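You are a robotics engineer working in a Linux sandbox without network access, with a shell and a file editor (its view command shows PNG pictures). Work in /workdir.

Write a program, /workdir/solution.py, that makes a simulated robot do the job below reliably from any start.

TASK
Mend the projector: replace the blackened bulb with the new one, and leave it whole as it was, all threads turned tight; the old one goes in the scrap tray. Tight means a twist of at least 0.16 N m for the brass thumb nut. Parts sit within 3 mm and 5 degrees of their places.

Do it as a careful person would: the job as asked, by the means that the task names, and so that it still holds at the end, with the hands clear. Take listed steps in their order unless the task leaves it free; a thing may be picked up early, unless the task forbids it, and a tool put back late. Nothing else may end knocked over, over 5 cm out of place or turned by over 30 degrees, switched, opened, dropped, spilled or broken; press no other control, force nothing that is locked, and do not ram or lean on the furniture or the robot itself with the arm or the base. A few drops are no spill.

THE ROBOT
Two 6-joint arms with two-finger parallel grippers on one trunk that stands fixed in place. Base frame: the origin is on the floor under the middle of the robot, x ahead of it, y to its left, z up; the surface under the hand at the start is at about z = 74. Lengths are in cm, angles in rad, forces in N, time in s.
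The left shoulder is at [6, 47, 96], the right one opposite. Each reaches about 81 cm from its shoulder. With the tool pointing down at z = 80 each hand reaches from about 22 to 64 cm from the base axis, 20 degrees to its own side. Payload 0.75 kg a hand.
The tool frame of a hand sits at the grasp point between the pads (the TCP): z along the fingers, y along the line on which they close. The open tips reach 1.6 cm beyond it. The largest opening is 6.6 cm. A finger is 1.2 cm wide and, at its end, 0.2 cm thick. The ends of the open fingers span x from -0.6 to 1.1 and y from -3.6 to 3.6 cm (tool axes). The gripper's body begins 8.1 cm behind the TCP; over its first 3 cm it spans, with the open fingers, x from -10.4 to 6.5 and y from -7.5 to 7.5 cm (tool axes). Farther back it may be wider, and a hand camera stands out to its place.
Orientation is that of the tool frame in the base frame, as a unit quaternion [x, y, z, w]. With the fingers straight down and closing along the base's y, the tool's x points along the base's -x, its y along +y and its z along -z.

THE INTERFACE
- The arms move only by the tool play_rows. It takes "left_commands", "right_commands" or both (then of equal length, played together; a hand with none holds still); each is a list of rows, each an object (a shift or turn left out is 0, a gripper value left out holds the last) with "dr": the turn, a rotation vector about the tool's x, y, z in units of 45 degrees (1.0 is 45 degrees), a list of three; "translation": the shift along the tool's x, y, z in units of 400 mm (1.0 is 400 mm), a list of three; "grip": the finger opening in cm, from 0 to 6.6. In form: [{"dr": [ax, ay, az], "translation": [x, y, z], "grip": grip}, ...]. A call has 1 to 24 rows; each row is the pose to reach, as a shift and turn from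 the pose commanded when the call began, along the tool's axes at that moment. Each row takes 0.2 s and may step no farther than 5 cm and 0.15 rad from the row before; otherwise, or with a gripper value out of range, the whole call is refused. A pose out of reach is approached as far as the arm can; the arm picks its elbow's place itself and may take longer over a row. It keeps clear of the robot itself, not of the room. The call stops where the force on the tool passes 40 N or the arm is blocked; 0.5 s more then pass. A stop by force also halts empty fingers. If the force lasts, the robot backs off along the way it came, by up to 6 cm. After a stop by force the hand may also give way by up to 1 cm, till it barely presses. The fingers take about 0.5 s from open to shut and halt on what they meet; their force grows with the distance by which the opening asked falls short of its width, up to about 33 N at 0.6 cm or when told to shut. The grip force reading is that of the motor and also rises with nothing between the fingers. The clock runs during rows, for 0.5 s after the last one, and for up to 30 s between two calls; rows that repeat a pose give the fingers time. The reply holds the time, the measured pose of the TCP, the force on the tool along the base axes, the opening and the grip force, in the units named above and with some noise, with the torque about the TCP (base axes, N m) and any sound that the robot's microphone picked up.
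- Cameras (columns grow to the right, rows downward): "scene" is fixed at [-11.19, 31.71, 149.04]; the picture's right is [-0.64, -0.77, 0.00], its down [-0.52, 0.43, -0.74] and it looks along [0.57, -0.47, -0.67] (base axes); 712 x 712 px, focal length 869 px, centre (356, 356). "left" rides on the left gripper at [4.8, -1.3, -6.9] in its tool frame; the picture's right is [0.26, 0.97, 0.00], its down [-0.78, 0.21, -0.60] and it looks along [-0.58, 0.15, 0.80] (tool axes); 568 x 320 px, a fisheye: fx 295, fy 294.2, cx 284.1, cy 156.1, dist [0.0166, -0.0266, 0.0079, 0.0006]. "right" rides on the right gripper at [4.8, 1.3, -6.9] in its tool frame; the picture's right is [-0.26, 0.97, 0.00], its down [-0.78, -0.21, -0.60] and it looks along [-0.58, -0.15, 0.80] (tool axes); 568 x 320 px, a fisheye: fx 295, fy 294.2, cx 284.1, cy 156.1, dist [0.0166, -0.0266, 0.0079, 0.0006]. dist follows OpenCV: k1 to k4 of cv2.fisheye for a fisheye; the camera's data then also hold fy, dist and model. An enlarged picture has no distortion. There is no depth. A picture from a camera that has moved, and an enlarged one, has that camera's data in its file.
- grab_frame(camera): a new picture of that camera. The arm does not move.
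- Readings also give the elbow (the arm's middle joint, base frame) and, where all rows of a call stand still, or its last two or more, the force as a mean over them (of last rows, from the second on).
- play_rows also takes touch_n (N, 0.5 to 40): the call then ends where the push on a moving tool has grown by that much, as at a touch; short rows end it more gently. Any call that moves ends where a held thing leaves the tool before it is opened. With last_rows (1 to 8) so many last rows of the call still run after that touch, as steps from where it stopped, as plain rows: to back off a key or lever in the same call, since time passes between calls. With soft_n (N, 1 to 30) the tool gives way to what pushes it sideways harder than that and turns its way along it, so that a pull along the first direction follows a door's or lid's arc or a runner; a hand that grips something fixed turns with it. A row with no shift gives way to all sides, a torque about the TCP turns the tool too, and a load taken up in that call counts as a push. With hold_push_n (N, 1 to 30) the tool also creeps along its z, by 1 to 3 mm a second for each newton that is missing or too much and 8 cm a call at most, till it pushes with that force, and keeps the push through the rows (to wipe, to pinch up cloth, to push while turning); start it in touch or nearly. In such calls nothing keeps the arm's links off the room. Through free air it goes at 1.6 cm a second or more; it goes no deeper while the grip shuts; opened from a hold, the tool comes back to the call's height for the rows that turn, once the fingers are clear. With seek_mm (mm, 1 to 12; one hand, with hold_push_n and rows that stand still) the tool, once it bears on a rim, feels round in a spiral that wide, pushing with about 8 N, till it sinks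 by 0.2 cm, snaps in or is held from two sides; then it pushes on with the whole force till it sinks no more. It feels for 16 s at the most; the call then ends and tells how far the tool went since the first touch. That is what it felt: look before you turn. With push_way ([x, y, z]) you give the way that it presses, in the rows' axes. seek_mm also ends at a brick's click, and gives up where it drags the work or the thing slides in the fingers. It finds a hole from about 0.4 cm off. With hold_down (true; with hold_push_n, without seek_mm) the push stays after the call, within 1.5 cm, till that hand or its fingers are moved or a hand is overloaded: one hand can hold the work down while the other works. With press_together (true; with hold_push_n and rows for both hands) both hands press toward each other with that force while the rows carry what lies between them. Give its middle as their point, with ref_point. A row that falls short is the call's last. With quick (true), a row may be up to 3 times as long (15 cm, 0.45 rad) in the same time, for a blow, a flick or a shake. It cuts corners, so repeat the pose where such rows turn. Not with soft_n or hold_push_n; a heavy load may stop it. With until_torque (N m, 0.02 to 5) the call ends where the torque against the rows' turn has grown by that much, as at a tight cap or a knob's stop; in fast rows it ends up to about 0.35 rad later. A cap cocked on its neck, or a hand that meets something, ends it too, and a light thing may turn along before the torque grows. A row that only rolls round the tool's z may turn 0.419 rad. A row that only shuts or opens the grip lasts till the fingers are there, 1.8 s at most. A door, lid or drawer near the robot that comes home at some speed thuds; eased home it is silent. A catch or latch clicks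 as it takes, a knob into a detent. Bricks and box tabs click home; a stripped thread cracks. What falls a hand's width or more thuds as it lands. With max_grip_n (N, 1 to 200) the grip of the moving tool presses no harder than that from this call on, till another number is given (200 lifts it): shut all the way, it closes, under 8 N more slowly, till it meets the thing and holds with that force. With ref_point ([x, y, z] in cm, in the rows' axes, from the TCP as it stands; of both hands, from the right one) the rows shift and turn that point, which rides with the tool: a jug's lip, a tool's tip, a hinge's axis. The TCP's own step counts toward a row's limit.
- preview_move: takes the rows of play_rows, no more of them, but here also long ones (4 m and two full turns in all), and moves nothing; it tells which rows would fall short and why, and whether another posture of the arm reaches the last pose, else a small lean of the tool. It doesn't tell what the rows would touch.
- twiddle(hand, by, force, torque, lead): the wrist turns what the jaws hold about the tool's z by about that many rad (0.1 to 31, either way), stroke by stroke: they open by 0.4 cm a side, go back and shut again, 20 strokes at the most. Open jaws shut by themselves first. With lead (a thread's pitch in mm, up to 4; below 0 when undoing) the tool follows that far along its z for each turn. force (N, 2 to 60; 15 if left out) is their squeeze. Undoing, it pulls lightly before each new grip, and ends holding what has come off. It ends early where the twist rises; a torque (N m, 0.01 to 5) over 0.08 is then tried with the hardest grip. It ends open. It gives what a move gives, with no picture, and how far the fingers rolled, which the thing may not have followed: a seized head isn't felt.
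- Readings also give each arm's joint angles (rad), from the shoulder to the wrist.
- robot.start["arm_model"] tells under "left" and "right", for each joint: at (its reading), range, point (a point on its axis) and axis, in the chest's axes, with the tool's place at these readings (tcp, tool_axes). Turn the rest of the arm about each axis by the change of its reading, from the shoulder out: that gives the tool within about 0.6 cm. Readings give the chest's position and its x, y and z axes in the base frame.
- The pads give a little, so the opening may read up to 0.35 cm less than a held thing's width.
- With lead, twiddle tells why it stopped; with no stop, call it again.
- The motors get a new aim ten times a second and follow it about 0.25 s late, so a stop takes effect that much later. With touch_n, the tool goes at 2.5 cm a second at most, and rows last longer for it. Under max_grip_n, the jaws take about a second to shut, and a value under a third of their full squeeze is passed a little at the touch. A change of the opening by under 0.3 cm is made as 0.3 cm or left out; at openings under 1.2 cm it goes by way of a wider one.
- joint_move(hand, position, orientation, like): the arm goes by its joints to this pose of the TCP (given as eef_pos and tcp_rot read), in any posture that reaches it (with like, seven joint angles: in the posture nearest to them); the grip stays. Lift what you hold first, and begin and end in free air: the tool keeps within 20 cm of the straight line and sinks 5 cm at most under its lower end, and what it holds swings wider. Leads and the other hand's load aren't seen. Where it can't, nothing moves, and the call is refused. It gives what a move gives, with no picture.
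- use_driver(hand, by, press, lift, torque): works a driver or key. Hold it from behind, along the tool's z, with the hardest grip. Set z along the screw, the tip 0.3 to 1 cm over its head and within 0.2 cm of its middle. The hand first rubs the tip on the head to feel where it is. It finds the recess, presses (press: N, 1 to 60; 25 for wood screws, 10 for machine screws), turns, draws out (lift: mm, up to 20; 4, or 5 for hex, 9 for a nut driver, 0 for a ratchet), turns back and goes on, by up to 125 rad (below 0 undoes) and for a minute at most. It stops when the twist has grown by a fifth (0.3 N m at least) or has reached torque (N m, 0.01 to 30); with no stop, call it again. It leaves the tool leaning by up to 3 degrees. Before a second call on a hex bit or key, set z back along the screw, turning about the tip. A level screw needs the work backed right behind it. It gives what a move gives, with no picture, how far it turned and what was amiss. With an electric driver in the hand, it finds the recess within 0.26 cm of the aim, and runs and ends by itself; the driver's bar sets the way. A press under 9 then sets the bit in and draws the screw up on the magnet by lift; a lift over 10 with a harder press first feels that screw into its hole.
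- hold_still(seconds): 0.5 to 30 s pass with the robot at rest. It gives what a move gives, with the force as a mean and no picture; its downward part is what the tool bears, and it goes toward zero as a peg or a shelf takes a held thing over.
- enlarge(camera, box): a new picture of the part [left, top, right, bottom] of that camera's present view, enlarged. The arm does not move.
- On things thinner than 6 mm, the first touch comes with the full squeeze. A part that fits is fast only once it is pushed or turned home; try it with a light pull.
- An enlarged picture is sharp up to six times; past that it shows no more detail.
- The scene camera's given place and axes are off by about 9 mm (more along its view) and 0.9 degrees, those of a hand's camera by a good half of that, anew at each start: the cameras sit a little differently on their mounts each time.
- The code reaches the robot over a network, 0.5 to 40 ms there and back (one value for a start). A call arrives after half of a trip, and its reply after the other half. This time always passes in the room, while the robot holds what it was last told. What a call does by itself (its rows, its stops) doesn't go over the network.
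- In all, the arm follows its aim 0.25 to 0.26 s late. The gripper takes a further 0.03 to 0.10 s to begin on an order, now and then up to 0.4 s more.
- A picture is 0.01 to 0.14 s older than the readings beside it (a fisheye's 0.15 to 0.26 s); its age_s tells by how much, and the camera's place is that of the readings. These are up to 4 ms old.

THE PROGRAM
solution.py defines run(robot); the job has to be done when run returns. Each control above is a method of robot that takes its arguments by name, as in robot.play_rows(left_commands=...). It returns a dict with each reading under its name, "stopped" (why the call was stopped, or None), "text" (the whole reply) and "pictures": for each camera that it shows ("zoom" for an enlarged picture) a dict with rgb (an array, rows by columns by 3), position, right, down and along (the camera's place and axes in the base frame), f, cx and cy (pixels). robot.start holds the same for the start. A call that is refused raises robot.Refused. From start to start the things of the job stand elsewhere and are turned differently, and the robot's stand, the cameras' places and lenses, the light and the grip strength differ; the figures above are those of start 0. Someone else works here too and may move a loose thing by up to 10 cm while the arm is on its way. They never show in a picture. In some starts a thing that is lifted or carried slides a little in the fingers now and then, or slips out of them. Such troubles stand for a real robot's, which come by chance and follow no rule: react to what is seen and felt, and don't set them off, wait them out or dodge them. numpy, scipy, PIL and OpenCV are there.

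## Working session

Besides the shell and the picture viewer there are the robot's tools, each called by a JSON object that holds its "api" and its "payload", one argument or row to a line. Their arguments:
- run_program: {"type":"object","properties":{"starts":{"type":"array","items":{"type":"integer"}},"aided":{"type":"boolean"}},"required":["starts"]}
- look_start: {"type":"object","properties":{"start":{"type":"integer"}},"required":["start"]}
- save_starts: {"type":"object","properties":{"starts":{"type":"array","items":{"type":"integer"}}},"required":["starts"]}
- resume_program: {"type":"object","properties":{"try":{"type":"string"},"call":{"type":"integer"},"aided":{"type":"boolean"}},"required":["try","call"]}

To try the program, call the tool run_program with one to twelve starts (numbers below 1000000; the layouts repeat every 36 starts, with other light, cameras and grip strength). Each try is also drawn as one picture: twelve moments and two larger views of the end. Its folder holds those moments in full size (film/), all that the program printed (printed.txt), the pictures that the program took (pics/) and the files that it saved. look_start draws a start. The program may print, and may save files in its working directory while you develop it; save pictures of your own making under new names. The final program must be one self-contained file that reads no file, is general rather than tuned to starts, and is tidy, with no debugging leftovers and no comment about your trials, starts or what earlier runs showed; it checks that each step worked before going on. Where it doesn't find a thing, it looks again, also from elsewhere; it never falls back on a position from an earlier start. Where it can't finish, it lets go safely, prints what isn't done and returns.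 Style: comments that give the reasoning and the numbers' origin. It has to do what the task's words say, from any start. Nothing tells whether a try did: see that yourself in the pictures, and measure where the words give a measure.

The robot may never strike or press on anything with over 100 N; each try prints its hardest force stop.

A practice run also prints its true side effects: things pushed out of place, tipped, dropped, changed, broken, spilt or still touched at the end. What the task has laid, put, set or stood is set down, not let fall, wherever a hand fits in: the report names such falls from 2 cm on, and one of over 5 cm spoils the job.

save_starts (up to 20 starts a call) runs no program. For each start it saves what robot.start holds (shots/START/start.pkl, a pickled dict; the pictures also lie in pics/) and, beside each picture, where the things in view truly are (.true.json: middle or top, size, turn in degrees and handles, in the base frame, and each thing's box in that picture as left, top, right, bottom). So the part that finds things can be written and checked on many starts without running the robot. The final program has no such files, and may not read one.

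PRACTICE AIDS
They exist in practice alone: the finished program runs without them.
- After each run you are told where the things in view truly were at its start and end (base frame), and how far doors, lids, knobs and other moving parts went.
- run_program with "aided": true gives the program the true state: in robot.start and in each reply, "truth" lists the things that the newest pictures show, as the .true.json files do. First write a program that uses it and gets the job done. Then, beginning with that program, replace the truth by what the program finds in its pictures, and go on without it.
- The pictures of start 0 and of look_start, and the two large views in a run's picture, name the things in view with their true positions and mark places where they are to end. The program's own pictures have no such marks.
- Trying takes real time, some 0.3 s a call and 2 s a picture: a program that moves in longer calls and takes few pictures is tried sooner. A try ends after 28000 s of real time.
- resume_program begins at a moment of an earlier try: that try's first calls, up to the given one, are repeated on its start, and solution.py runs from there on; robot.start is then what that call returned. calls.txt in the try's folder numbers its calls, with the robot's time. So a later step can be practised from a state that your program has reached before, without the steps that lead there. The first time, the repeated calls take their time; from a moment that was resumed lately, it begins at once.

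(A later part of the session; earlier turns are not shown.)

View /workdir/pics/a.jpg

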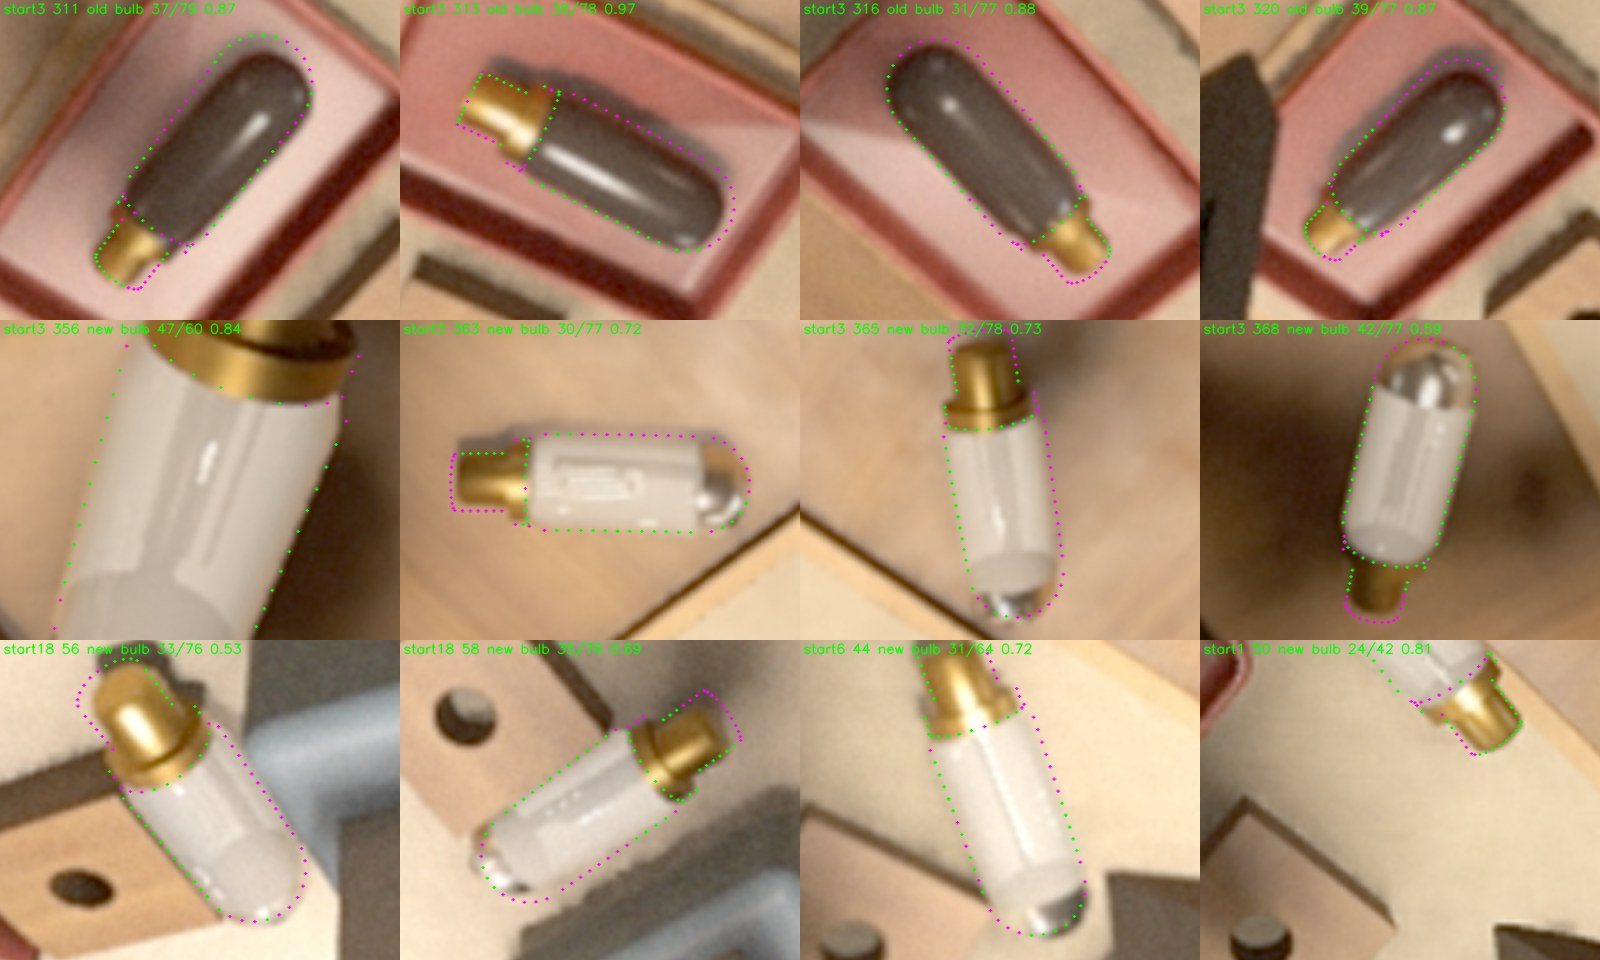

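```bash
cd /workdir && wc -l src/*.py && cat src/a_geo.py src/b_arm.py
```

```text
  348 src/a_geo.py
  413 src/b_arm.py
  137 src/c_things.py
  307 src/d_room.py
  235 src/e_job.py
  295 src/f_job.py
   10 src/mk.py
  104 src/z_dev.py
 1849 total
"""Changes the bulb of a slide projector.

Steps: unscrew the thumb nut; set nut, cover and heat glass aside; pull the blackened bulb while
the other hand holds the projector down, and lay it in the tray; stand the new bulb in the socket
and press it till it clicks; put glass and cover back; turn the nut tight.

The joints' readings are off by degrees, so each arm is first calibrated against the cover's
louvres, and each thing is located by the hand's own camera just before the hand acts on it.
All poses are 4 x 4 matrices in cm. The world frame has its origin on the floor under the
projector's stud, y toward the lens and z up, as the projector stood at the beginning.
The things' dimensions were measured in calibrated pictures of them.
"""

import itertools
from collections import namedtuple

import cv2
import numpy as np
from scipy.optimize import least_squares
from scipy.spatial.distance import cdist
from scipy.spatial.transform import Rotation

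DEG = np.pi / 180
EX, EY, EZ = np.eye(3)


class Trouble(Exception):
    """A step did not work."""


# ------------------------------------------------------------------ geometry

def pose(rot=None, pos=(0, 0, 0)):
    T = np.eye(4)
    if rot is not None:
        T[:3, :3] = rot
    T[:3, 3] = pos
    return T


def shift(x=0.0, y=0.0, z=0.0):
    return pose(None, (x, y, z))


def turn(vec):
    return cv2.Rodrigues(np.asarray(vec, float))[0]


def yawed(angle, pos=(0, 0, 0)):
    return pose(turn(EZ * angle), pos)


def inv(T):
    return pose(T[:3, :3].T, -T[:3, :3].T @ T[:3, 3])


def rotvec(R):
    return Rotation.from_matrix(R).as_rotvec()


def unit(v):
    v = np.asarray(v, float)
    return v / (np.linalg.norm(v, axis=-1, keepdims=True) + 1e-12)


def apply(T, points):
    return np.asarray(points, float) @ T[:3, :3].T + T[:3, 3]


def nearest_rotation(M):
    u, _, vt = np.linalg.svd(M)
    return u @ vt


def nudge(T, x):
    """T turned by x[:3] about its own origin and shifted by x[3:], in the outer axes."""
    return pose(turn(x[:3]) @ T[:3, :3], T[:3, 3] + x[3:])


def between(A, B):
    """The nudge that takes A to B."""
    return np.r_[rotvec(B[:3, :3] @ A[:3, :3].T), B[:3, 3] - A[:3, 3]]


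def angle_between(u, v):
    return np.arccos(np.clip(unit(u) @ unit(v), -1, 1))


def angle_about(axis, u, v):
    """The turn about an axis that takes u toward v."""
    return np.arctan2(np.linalg.det([axis, u, v]), u @ v - (u @ axis) * (v @ axis))


def heading(v):
    return np.arctan2(v[1], v[0])


def tool_down(yaw=0.0, lean=0.0):
    """Fingers down; the camera looks toward the compass angle yaw. A positive lean swings
    the wrist that way too, so that the camera, which then is on top, looks more steeply down."""
    return turn(EZ * yaw) @ np.diag([-1.0, 1.0, -1.0]) @ turn(EY * lean)


def tipped(toward, angle):
    """The turn that tips an upright thing's top toward a compass angle."""
    return turn(np.array([-np.sin(toward), np.cos(toward), 0]) * angle)


def box(x0, x1, y0, y1, z0, z1):
    return shift((x0 + x1) / 2, (y0 + y1) / 2, (z0 + z1) / 2), ((x1 - x0) / 2, (y1 - y0) / 2, (z1 - z0) / 2), False


def cylinder(radius, z0, z1, y=0.0):
    return shift(0, y, (z0 + z1) / 2), (radius, radius, (z1 - z0) / 2), True


def placed(T, parts):
    return [(T @ at, half, is_round) for at, half, is_round in parts]


def fill(part, step):
    """Points on the faces of a box or cylinder, about step cm apart."""
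    at, half, is_round = part
    grid = np.stack(np.meshgrid(*(np.linspace(-1, 1, int(2 * h / step) + 2) for h in half)), -1).reshape(-1, 3)
    grid = grid[np.abs(grid).max(1) > 0.99]
    if is_round:
        grid[:, :2] = unit(grid[:, :2]) * np.abs(grid[:, :2]).max(1, keepdims=True)
    return apply(at, grid * half)


class Solids:
    """Boxes and cylinders, for distances and lines of sight."""

    def __init__(self, parts):
        inverses = np.array([inv(at) for at, _, _ in parts])
        self.rot, self.pos = inverses[:, :3, :3].reshape(-1, 3).T, inverses[:, :3, 3].ravel()
        self.half = np.array([half for _, half, _ in parts], float)
        self.round = np.array([is_round for _, _, is_round in parts])

    def distance(self, points):
        """From each point to the nearest solid; negative inside."""
        x, y, z = np.abs(points @ self.rot + self.pos).reshape(len(points), -1, 3).transpose(2, 0, 1)
        x, y = np.where(self.round, np.hypot(x, y), x) - self.half[:, 0], np.where(self.round, -1e3, y - self.half[:, 1])
        z = z - self.half[:, 2]
        outside = np.sqrt(np.maximum(x, 0) ** 2 + np.maximum(y, 0) ** 2 + np.maximum(z, 0) ** 2)
        return (outside + np.minimum(np.maximum(np.maximum(x, y), z), 0)).min(1)

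    def hide(self, points, eye):
        """Which points have a solid between them and the eye."""
        if len(points) == 0:
            return np.zeros(0, bool)
        steps = np.minimum(np.geomspace(0.4, 18, 26), np.linalg.norm(eye - points, axis=1, keepdims=True))
        rays = points[:, None] + unit(eye - points)[:, None] * steps[..., None]
        return (self.distance(rays.reshape(-1, 3)).reshape(len(points), -1) < -0.08).any(1)


# ------------------------------------------------------------------ pictures

class View:
    """One picture with its lens model; T is the camera's pose (x right, y down, z along)."""

    def __init__(self, pic):
        self.f = np.array([pic["f"], pic.get("fy", pic["f"])], float)
        self.c = np.array([pic["cx"], pic["cy"]], float) - 0.5
        self.k = np.array(pic["dist"], float) if pic.get("model") == "fisheye" else None
        axes = np.column_stack([pic["right"], pic["down"], pic["along"]])
        self.T = pose(nearest_rotation(axes), pic["position"])
        self.mask = np.zeros(pic["rgb"].shape[:2], bool)
        # Colours are compared as ratios, the same in shadow as in light; 12 keeps the grain of black down.
        self.rgb = cv2.GaussianBlur(np.asarray(pic["rgb"], np.float32) + 12, (0, 0), 0.8)

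    def _bend(self, t):
        t2 = np.minimum(t * t, 2.0)
        return 1 + t2 * (self.k[0] + t2 * (self.k[1] + t2 * (self.k[2] + t2 * self.k[3])))

    def project(self, points, T=None):
        T = self.T if T is None else T
        Q = (np.asarray(points, float) - T[:3, 3]) @ T[:3, :3]
        if self.k is None:
            return Q[..., :2] / np.maximum(Q[..., 2:], 1e-2) * self.f + self.c
        r = np.sqrt(Q[..., :1] ** 2 + Q[..., 1:2] ** 2) + 1e-9
        t = np.arctan2(r, Q[..., 2:])
        return Q[..., :2] * (t * self._bend(t) / r) * self.f + self.c

    def shows(self, uv):
        h, w = self.mask.shape
        u, v = uv[..., 0], uv[..., 1]
        inside = (u > 3) & (u < w - 4) & (v > 3) & (v < h - 4)
        return inside & ~self.mask[np.clip(v + 0.5, 0, h - 1).astype(int), np.clip(u + 0.5, 0, w - 1).astype(int)]

    def colour(self, uv, how=cv2.INTER_LINEAR):
        """Red, green and blue at a table of pixels."""
        uv = np.clip(uv, -1e4, 1e4).astype(np.float32)
        return cv2.remap(self.rgb, uv[..., 0], uv[..., 1], how, borderMode=cv2.BORDER_REPLICATE)


# An edge model is a table of samples: point, tangent, a way across the edge, and a tint. The tint
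# weighs the three colours so that their sum rises along that way; ANY stands for any change at all.
LIGHT = np.array([1, 1, 1]) / 3
WARM = np.array([0.7, 0, -0.7])
YELLOW = np.array([0, 0.8, -0.8])
GREEN = np.array([-0.6, 1, -0.4])
RED = np.array([0.8, -1, 0.2])
ANY = np.zeros(3)


def samples(points, tangents, ways, tint):
    return np.hstack(np.broadcast_arrays(points, tangents, ways, tint)).astype(float)


def line(a, b, step, way, tint, trim=0.15):
    a, b = np.array(a, float), np.array(b, float)
    length = np.linalg.norm(b - a) - 2 * trim
    n = max(1, int(length / step))
    t = trim + (np.arange(n) + 0.5) / n * length
    return samples(a + t[:, None] * unit(b - a), unit(b - a), way, tint)


def circle(radius, z, tint, step=0.3, axial=0.0):
    """A circle about the z axis; the tint rises outward, and along z by axial."""
    a = np.linspace(0, 2 * np.pi, max(12, int(2 * np.pi * radius / step)), endpoint=False)
    out = np.stack([np.cos(a), np.sin(a), 0 * a], 1)
    return samples(out * radius + EZ * z, out[:, [1, 0, 2]] * [-1, 1, 0], out + EZ * axial, tint)


def facing(edges, eye):
    """Which samples on a cylinder about the z axis lie on its side toward the eye."""
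    return ((eye - edges[:, :3])[:, :2] * edges[:, :2]).sum(1) > 0


def flanks(radius, z0, z1, eye, tint, step=0.3):
    """The two straight outlines of a cylinder about the z axis; the tint rises outward."""
    if np.hypot(*eye[:2]) < 1.1 * radius:
        return np.zeros((0, 12))
    angles = heading(eye) + np.array([-1, 1]) * np.arccos(radius / np.hypot(*eye[:2]))
    outs = np.stack([np.cos(angles), np.sin(angles), np.zeros(2)], 1)
    return np.vstack([line(out * radius + EZ * z0, out * radius + EZ * z1, step, out, tint, 0.08) for out in outs])


def rim(radius, z, side, eye, tint, step=0.3):
    """The part of a cylinder's upper (side 1) or lower (-1) rim that is its outline."""
    edges = circle(radius, z, tint, step, side)
    return edges[facing(edges, eye) != (side * (eye[2] - z) > 0)]


def cylinder_outline(radius, z0, z1, eye, tint, step=0.3):
    return np.vstack([rim(radius, z1, 1, eye, tint, step), rim(radius, z0, -1, eye, tint, step),
                      flanks(radius, z0, z1, eye, tint, step)])


def box_outline(x0, x1, y0, y1, z0, z1, eye, tint, step, bevel=0.0, trim=0.3):
    """The outline of a box seen from above: the top's edge, which may be rounded, at its far
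    sides and the foot's at its near sides. The tint rises outward."""
    corners = np.array([(x0, y0, 0), (x1, y0, 0), (x1, y1, 0), (x0, y1, 0)], float)
    parts = []
    for a, b, out in zip(corners, np.roll(corners, -1, 0), (-EY, EX, EY, -EX)):
        if (eye - a) @ out > 0:
            parts.append(line(a + EZ * z0, b + EZ * z0, step, out - EZ, tint, trim))
            continue
        centre = EZ * z1 - bevel * (out + EZ)
        sight = eye - a - centre
        normal = unit(out * sight[2] - EZ * (sight @ out))
        parts.append(line(a + centre + bevel * normal, b + centre + bevel * normal, step, normal, tint, trim))
    return np.vstack(parts)


def moved(T, edges):
    R = T[:3, :3].T
    return np.hstack([apply(T, edges[:, :3]), edges[:, 3:6] @ R, edges[:, 6:9] @ R, edges[:, 9:]])


def contrast(view, edges, eye, moves, gap):
    """For each of the shifts, how well the edges show in the picture, from -1 to 1. The colours
    are compared gap cm to either side, so a match holds within about that distance."""
    if len(edges) == 0:
        return np.zeros(len(moves))
    across = unit(np.cross(edges[:, 3:6], eye[:3, 3] - edges[:, :3]))
    across *= np.sign((across * edges[:, 6:9]).sum(1, keepdims=True)) * gap
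    # Seen at a slant, a level gap looks narrower.
    across *= np.clip(np.abs((unit(across) * unit(edges[:, 6:9])).sum(1, keepdims=True)), 0.6, 1)
    high, low = (view.project(edges[:, :3] + s * across + moves[:, None], eye) for s in (1, -1))
    change = np.log(view.colour(high) / view.colour(low))
    rise = np.where(edges[:, 9:].any(1), (change * edges[:, 9:]).sum(2), 0.6 * np.abs(change).mean(2) - 0.03)
    return (np.tanh(rise / 0.15) * (view.shows(high) & view.shows(low))).mean(1)


def find_edges(view, edges, eye, reach):
    """Looks across each sample, up to reach pixels either way, for the picture's edge.
    Gives the edge points, the search directions, which were found and which were in view."""
    P = edges[:, :3]
    u = view.project(P, eye)
    t = unit(view.project(P + 0.02 * edges[:, 3:6], eye) - u)
    n = np.stack([-t[:, 1], t[:, 0]], 1)
    n *= np.where(((view.project(P + 0.02 * edges[:, 6:9], eye) - u) * n).sum(1, keepdims=True) < 0, -1, 1)
    k = np.arange(-reach - 1, reach + 1.01, 0.5)
    across = u[:, None] + k[None, :, None] * n[:, None]
    values = sum(view.colour(across + s * t[:, None], cv2.INTER_CUBIC) for s in (-1.2, 0, 1.2)) / 3
    slope, k = (values[:, 2:] - values[:, :-2]) / values.mean(1, keepdims=True), k[1:-1]
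    tint = edges[:, None, 9:]
    S = np.where(tint.any(2), (slope * tint).sum(2), np.sqrt((slope ** 2).mean(2)))
    peak = (S[:, 1:-1] >= S[:, 2:]) & (S[:, 1:-1] > S[:, :-2])
    score = np.where(peak, np.minimum(S[:, 1:-1], 0.25) * np.exp(-0.6 * (k[1:-1] / reach) ** 2), 0)
    i, j = np.arange(len(P)), score.argmax(1) + 1
    a, b, c = S[i, j - 1], S[i, j], S[i, j + 1]
    offset = k[j] + 0.25 * (a - c) / np.minimum(a - 2 * b + c, -1e-9)
    shown = view.shows(u)
    # The cameras' grain gives slopes of up to about 0.02 a pixel.
    return u + offset[:, None] * n, n, shown & (score.max(1) > 0) & (b > 0.025), shown


class Fit:
    """A fitted pose T, the count of samples that lie on an edge and that were in view, and
    what the pictures alone say about a nudge of T: a mean and its covariance."""

    def __init__(self, T, good=0, shown=0, mean=np.zeros(6), cov=np.eye(6) * 1e3):
        self.T, self.good, self.shown, self.mean, self.cov = T, good, shown, mean, cov
        self.share = good / max(shown, 1)


def fit_pose(sights, start, sigma, reaches, tolerance=0.9):
    """Fits one pose to the edges in pictures. sights(T) lists (view, edges, eye_of): the samples
    to use near T, and a function that gives the camera's pose in their frame. The prior is start
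    with the spread sigma of a nudge; each round looks as far for edges as the next of the reaches."""
    prior = np.diag(np.asarray(sigma, float) ** -2)
    T = start
    for reach in reaches:
        found, shown = [], 0
        for view, edges, eye_of in sights(T):
            if len(edges):
                m, n, ok, seen = find_edges(view, edges, eye_of(T), reach)
                found.append((view, edges[ok, :3], m[ok], n[ok], eye_of))
                shown += int(seen.sum())
        if sum(len(f[1]) for f in found) < 8:
            return Fit(start, 0, shown)

        def misses(X):
            return np.concatenate([((v.project(P, eye_of(X)) - m) * n).sum(1) for v, P, m, n, eye_of in found])

        for step in range(5):
            r = misses(T)
            J = np.stack([misses(nudge(T, e * 1e-4)) - r for e in np.eye(6)], 1) / 1e-4
            spread = max(0.5 * tolerance, reach * 0.45 * 0.75 ** step)
            w = 1 / (1 + (r / spread) ** 2) ** 2 / max(spread, tolerance) ** 2
            H, g = (J * w[:, None]).T @ J, (J * w[:, None]).T @ r
            x = -np.linalg.solve(H + prior, g + prior @ between(start, T))
            T = nudge(T, x)
    cov = np.linalg.inv(H + np.diag([4.0] * 3 + [0.01] * 3))
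    return Fit(T, int((np.abs(misses(T)) < tolerance).sum()), shown, -cov @ (g + H @ x), cov)


# ------------------------------------------------------------------ the arms

JOINTS = [0, 1, 3, 4, 5, 6]  # the third of the seven readings is a fixed joint
< truncated lines 364-501 >
...ray([20.0] * 3 + [1.0] * 3)
        for _ in range(40):
            e = between(self.true(q), T) * w
            size = np.linalg.norm(e)
            if size < 2e-3:
                return q
            J = self.jacobian(q) * w[:, None]
            step = np.linalg.solve(J.T @ J + np.eye(6) * (0.01 + 0.3 * size), J.T @ e)
            q += step * min(1, 0.5 / (np.abs(step).max() + 1e-12))
            q[2] = max(q[2], 0.3)
        return None

    def posture(self, T):
        """The readings for T in closed form, with the elbow up and each joint clear of its limits, or None."""
        T = inv(self.base) @ T
        shoulder, elbow, wrist = self.points[1], self.points[2], self.points[4]
        upper, fore, reach = elbow - shoulder, wrist - elbow, apply(T, WRIST) - shoulder
        a, b, c = np.linalg.norm([upper, fore, reach], axis=1)
        if not 20 < c < a + b:
            return None
        bend = np.arccos((c * c - a * a - b * b) / (2 * a * b))
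        rise = np.arcsin(reach[2] / c) + np.arctan2(b * np.sin(bend), a + b * np.cos(bend))
        ahead = unit((wrist - shoulder) * [1, 1, 0])
        q = self.q0 + [angle_about(self.axes[0], ahead, reach), np.arctan2(upper[2], upper @ ahead) - rise,
                       bend - angle_between(upper, fore), 0, 0, 0]
        _, _, points = self.chain(q)
        q[4] = angle_between(points[4] - points[2], T[:3, 2])
        for joint, column in ((3, 2), (5, 0)):
            now, axes, _ = self.chain(q)
            q[joint] += angle_about(axes[joint], now[:3, column], T[:3, column])
        q = (q - self.errors(q) + np.pi) % (2 * np.pi) - np.pi
        return q if self.slack(q) > 0 else None

    def slack(self, q):
        """How far the joints are from their limits."""
        return min((q - self.limits[:, 0]).min(), (self.limits[:, 1] - q).min())

    def balls(self, q, width):
        """Centres and radii of balls that cover the arm and the hand, and the tool's pose."""
        T, _, points = self.chain(q + self.errors(q))
        T, points = self.base @ T, apply(self.base, points)
        hand = apply(T, np.vstack([finger_pair(width), BODY, self.mount[:3, 3] + (0.5, 0, -0.8), WRIST * 0.85]))
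        links = np.vstack([np.linspace(points[1], points[2], 7), np.linspace(points[2], points[4], 9)])
        radii = np.r_[np.zeros(2 * len(FINGER)), np.full(len(BODY), BODY_BALL), 2.2, 3.8, np.full(len(links), 4.2)]
        return np.vstack([hand, links]), radii, T

    # Calibration.

    def measure_mount(self):
        """Places the camera in the tool frame from the fingers' outlines at two openings."""
        pictures = []
        for opening in (3.5, OPEN):
            self.grip(opening)
            pictures.append((View(self.link.call("grab_frame", camera=self.side)["pictures"][self.side]), finger_edges(self.width)))
        # A coarse search comes first: 1 cm on the mount is 30 pixels at the fingertips.
        grid = np.arange(-1.2, 1.21, 0.08)
        moves = np.array(list(itertools.product(grid, grid, np.arange(-1.2, 1.21, 0.3)))) @ self.mount[:3, :3].T
        score = sum(contrast(view, edges[::2], self.mount, -moves, 0.09) for view, edges in pictures)
        sigma = np.array([0.6 * DEG] * 3 + [0.8] * 3)
        fit = fit_pose(lambda _: [(view, edges, lambda X: X) for view, edges in pictures],
                       shift(*moves[score.argmax()]) @ self.mount, sigma, (6, 4, 2.5, 2), 0.7)
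        if fit.share < 0.55:
            return False
        information = np.linalg.inv(fit.cov + np.diag([0.15 * DEG] * 3 + [0.01] * 3) ** 2)
        self.mount, self.mount_measured = fit.T, True
        self.mount_prior = (fit.T, np.linalg.inv(information + np.diag(sigma ** -2)))
        return True

    def learn(self, camera):
        """Refits the arm's faults and its place in the world to the camera poses fitted so far."""
        if not self.sightings:
            self.base_prior = self.base = shift(*(camera.T - self.T @ self.mount)[:2, 3]) @ self.base
        base = self.base_prior
        # Backlash, which the model leaves out, moves the camera by about 0.2 degrees and 0.8 mm.
        cov = camera.cov + np.diag([0.2 * DEG] * 3 + [0.08] * 3) ** 2
        self.sightings.append((self.q.copy(), camera, np.linalg.cholesky(np.linalg.inv(cov)).T))
        mount0, mount_cov = self.mount_prior
        mount_root = np.linalg.cholesky(np.linalg.inv(mount_cov)).T
        spread = np.r_[np.array([1.5, 2, 2, 4, 3, 4]) * DEG, 0.02, 0.02, 0.01, np.array([0.4, 0.4, 4]) * DEG, 3, 3, 0.7]

        def unpack(x):
            return x[:9], pose(turn(x[9:12]), x[12:15]) @ base, nudge(mount0, x[15:])

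        def misses(x):
            faults, frame, mount = unpack(x)
            r = [root @ (between(fit.T, frame @ self.chain(q + self.errors(q, faults))[0] @ mount) - fit.mean)
                 for q, fit, root in self.sightings]
            return np.concatenate(r + [x[:15] / spread, mount_root @ x[15:]])

        D = self.base @ inv(base)
        x = np.r_[self.faults, rotvec(D[:3, :3]), D[:3, 3], between(mount0, self.mount)]
        scale = np.r_[spread, [0.01] * 3, [0.3] * 3]
        for loss in ("linear", "soft_l1"):
            x = least_squares(misses, x, loss=loss, f_scale=2.0, x_scale=scale, max_nfev=5).x
        self.faults, self.base, self.mount = unpack(x)

    # Pictures.

    def look(self):
        """A picture with the camera's true pose, the fingers masked."""
        view = View(self.link.call("grab_frame", camera=self.side)["pictures"][self.side])
        view.T, view.mask = self.T @ self.mount, self.finger_mask()
        return view

    def finger_mask(self):
        mask = np.zeros(self.lens.mask.shape, np.uint8)
        for s in (-1, 1):
            uv = self.lens.project((FINGER[FINGER[:, 2] > -6.5] + (0, self.width / 2, 0)) * (1, s, 1), self.mount)
            # A fisheye bends straight edges, so the finger is drawn slice by slice.
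            for first in range(0, len(uv) - 6, 6):
                cv2.fillConvexPoly(mask, cv2.convexHull(np.clip(uv[first:first + 12], -3000, 3000).astype(np.int32)), 1)
        return cv2.dilate(mask, np.ones((7, 7), np.uint8)) > 0

    # Motion.

    def play(self, aims, grip=None, **options):
        """Sends joint aims as rows, adding rows where a step would pass the limits of 5 cm and
        0.15 rad (0.419 for a plain roll). Gives the reason of a stop, or None."""
        steps, last = [], self.aim
        for aim in aims:
            d = between(self.chain(last)[0], self.chain(aim)[0])
            most = 0.4 if np.abs(aim - last)[:5].max() < 1e-9 else 0.14
            n = int(max(np.linalg.norm(d[:3]) / most, abs(aim[5] - last[5]) / most, np.linalg.norm(d[3:]) / 4.6)) + 1
            steps += [last + (aim - last) * (i + 1) / n for i in range(n)]
            last = aim
        for batch in np.array_split(np.array(steps), (len(steps) + 23) // 24):
            origin = inv(self.chain(self.aim)[0])
            rows = [{"translation": (D[:3, 3] / 40).tolist(), "dr": (rotvec(D[:3, :3]) / (np.pi / 4)).tolist()}
                    for D in (origin @ self.chain(aim)[0] for aim in batch)]
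            if grip is not None:
                rows[0]["grip"] = float(grip)
            stopped = self.link.call("play_rows", **{self.side + "_commands": rows}, **options)["stopped"]
            # After a stop the robot takes its measured pose as the new aim.
            self.aim = self.q.copy() if stopped else batch[-1].copy()
            if stopped:
                return stopped
        return None

    def follow(self, postures, free=True, **options):
        """Drives the readings through the postures, each aim leading by the joint's friction band.
        In free air, the lead that is left at the end tells where the band really lies."""
        middle, half = self.band.mean(0), 0.5 * (self.band[1] - self.band[0])
        # A joint left at the edge of its band creeps on, so those that are to rest are eased off.
        lead = np.clip(self.aim - self.q, middle - 0.5 * half, middle + 0.5 * half)
        way, last, aims = np.zeros(6), self.q.copy(), []
        for q in postures:
            moves = np.abs(q - last) > 0.0006
            way, last = np.where(moves, np.sign(q - last), way), np.where(moves, q, last)
            lead = np.where(way == 0, lead, middle + way * half)
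            aims.append(q + lead)
        stopped = self.play(aims, **options)
        if stopped and "until_torque" not in options:
            raise Trouble(f"the {self.side} arm was {stopped}")
        if free:
            for j in np.flatnonzero(way):
                lag, edge, s = self.aim[j] - self.q[j], int(way[j] > 0), way[j]
                self.band[1 - edge, j] = lag - s * np.clip(s * (lag - self.band[1 - edge, j]), 0.8 * PLAY[j], 3 * PLAY[j])
                self.band[edge, j] = lag
            # A band far off its usual place means that the aim is not where it is thought to be.
            off = self.band.mean(0) - DROOP
            off -= np.clip(off, -0.012, 0.012)
            self.band, self.aim = self.band - off, self.aim - off
        return stopped

    def rows(self, corners):
        """Postures along straight pieces in joint space, easing in and out, at most 3 cm and
        0.13 rad apart. Gives them and the way gone at each, in cm."""
        dense = np.vstack([np.linspace(a, b, 8, endpoint=False) for a, b in zip(corners, corners[1:])] + [corners[-1]])
        poses = [self.chain(q)[0] for q in dense]
        steps = np.array([between(A, B) for A, B in zip(poses, poses[1:])])
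        sizes = np.maximum.reduce([np.linalg.norm(steps[:, 3:], axis=1), np.linalg.norm(steps[:, :3], axis=1) * 3 / 0.13,
                                   np.abs(np.diff(dense, axis=0)).max(1) * 3 / 0.16])
        marks = np.r_[0, np.cumsum(sizes + 1e-6)]
        count = np.arange(int(marks[-1] / 3) + 6)
        speeds = np.minimum(np.minimum(count + 1, 0.6 * (len(count) - count)), 3.5)
        gone = np.cumsum(speeds) / speeds.sum() * marks[-1]
        return np.column_stack([np.interp(gone, marks, column) for column in dense.T]), gone

    def move(self, T, speed=5.0, free=True, **options):
        """Goes along a straight line to T, easing in and out, at about speed cm/s."""
        q, T0 = self.q, self.T
        d = between(T0, T)
        n = int(max(np.linalg.norm(d[3:]) / (0.2 * speed), np.linalg.norm(d[:3]) / 0.06)) + 1
        n += 2 * (n > 1)
        postures = []
        for t in np.arange(1, n + 1) / n:
            q = self.solve(nudge(T0, d * (0.4 * t + 0.6 * t * t * (3 - 2 * t))), q)
            if q is None or self.slack(q) < -0.085:
                raise Trouble(f"the {self.side} arm cannot reach {np.round(T[:3, 3], 1)}")
            postures.append(q)
        self.follow(postures, free, **options)

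    def settle(self, T, point=PAD, across=0.05, tries=5):
        """Brings a point of the tool to its place at T in small steps. The big joints stick and
        slip by about 3 mrad, so the wrist takes up what is left, at the cost of a slight tilt."""
        scale = np.array([0.7 * DEG] * 3 + [across, across, 0.15])
        for _ in range(tries):
            e = np.r_[between(self.T, T)[:3], apply(T, point) - apply(self.T, point)] / scale
            if max(np.linalg.norm(e[:3]), np.hypot(*e[3:5]), abs(e[5])) < 1:
                return
            J, options = self.jacobian(self.q, point) / scale[:, None], []
            for moving in itertools.product((0, 1), repeat=3):
                A = J * (moving + (1, 1, 1))
                step = np.linalg.solve(A.T @ A + np.eye(6) / 0.03 ** 2, A.T @ e)
                options.append((np.sum((J @ step - e) ** 2) + 0.2 * sum(moving), step))
            step = min(options, key=lambda option: option[0])[1]
            self.follow([self.q + 0.5 * step, self.q + step])

    def advance(self, T, step=0.3):
        """Goes straight to T in short steps, and stops at a touch. Gives how far it stayed short."""
        start = self.T
        d = between(start, T)
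        length, way = np.linalg.norm(d[3:]), unit(d[3:])
        # Friction shifts the force reading by several newtons, but stays the same on the way down.
        unloaded = max(self.force[2], 1.5)
        for t in np.linspace(0, 1, int(length / step) + 2)[1:]:
            self.move(nudge(start, d * t), 5 * step, False)
            short = (T[:3, 3] - self.T[:3, 3]) @ way
            if self.force[2] > unloaded + 4.5 or short > (1 - t) * length + 0.45:
                break
        return short

    def push(self, force, point=PAD):
        """Makes a point of the tool push upward with about that force (N; below 0 downward). Each joint's
        aim leads by its share of the load, so that the soft arm does not push sideways as well."""
        lead = self.jacobian(self.q, point)[5] * force / STIFFNESS
        half = 0.5 * (self.band[1] - self.band[0])
        aim = self.q + self.band.mean(0) + lead + np.clip(lead, -half, half)
        stopped = self.play([self.aim + (aim - self.aim) * t for t in (0.33, 0.67, 1, 1)])
        if stopped:
            raise Trouble(f"the {self.side} arm was {stopped}")

    def roll(self, reading):
        """Turns only the last joint, to the given reading."""
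        self.play([np.r_[self.aim[:5], reading]])

    def spin(self, reading, point, step=0.135, **options):
        """Turns the last joint to the given reading while the wrist keeps a point of the tool,
        which lies off that joint's axis, in its place."""
        q, place, postures = self.q.copy(), apply(self.T, point), []
        for angle in np.linspace(q[5], reading, int(abs(reading - q[5]) / step) + 2)[1:]:
            q = np.r_[q[:5], angle]
            q[3:5] += np.linalg.solve(self.jacobian(q, point)[3:5, 3:5], (place - apply(self.true(q), point))[:2])
            postures.append(q)
        return self.follow(postures, False, **options)

    def grip(self, width, force=None):
        """Sets the opening, or shuts with at most force N. Gives the opening reached."""
        options = {} if force is None else {"max_grip_n": float(force)}
        if self.link.call("play_rows", **{self.side + "_commands": [{"grip": float(width)}] * 2}, **options)["stopped"]:
            self.aim = self.q.copy()
        return self.width


class Link:
    """Passes calls to the robot, keeps the arms' readings fresh and collects what is heard."""

    def __init__(self, robot):
        self.robot, self.reading, self.arms, self.heard = robot, robot.start, [], ""

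    def call(self, name, **arguments):
        try:
            reply = getattr(self.robot, name)(**arguments)
        except self.robot.Refused as refusal:
            raise Trouble(f"{name} was refused: {refusal}")
        self.heard += "".join(text for text in reply["text"].splitlines() if text.startswith("heard"))
        if "left_joint angles" in reply:
            self.reading = reply
            for arm in self.arms:
                arm.read()
        return reply
```

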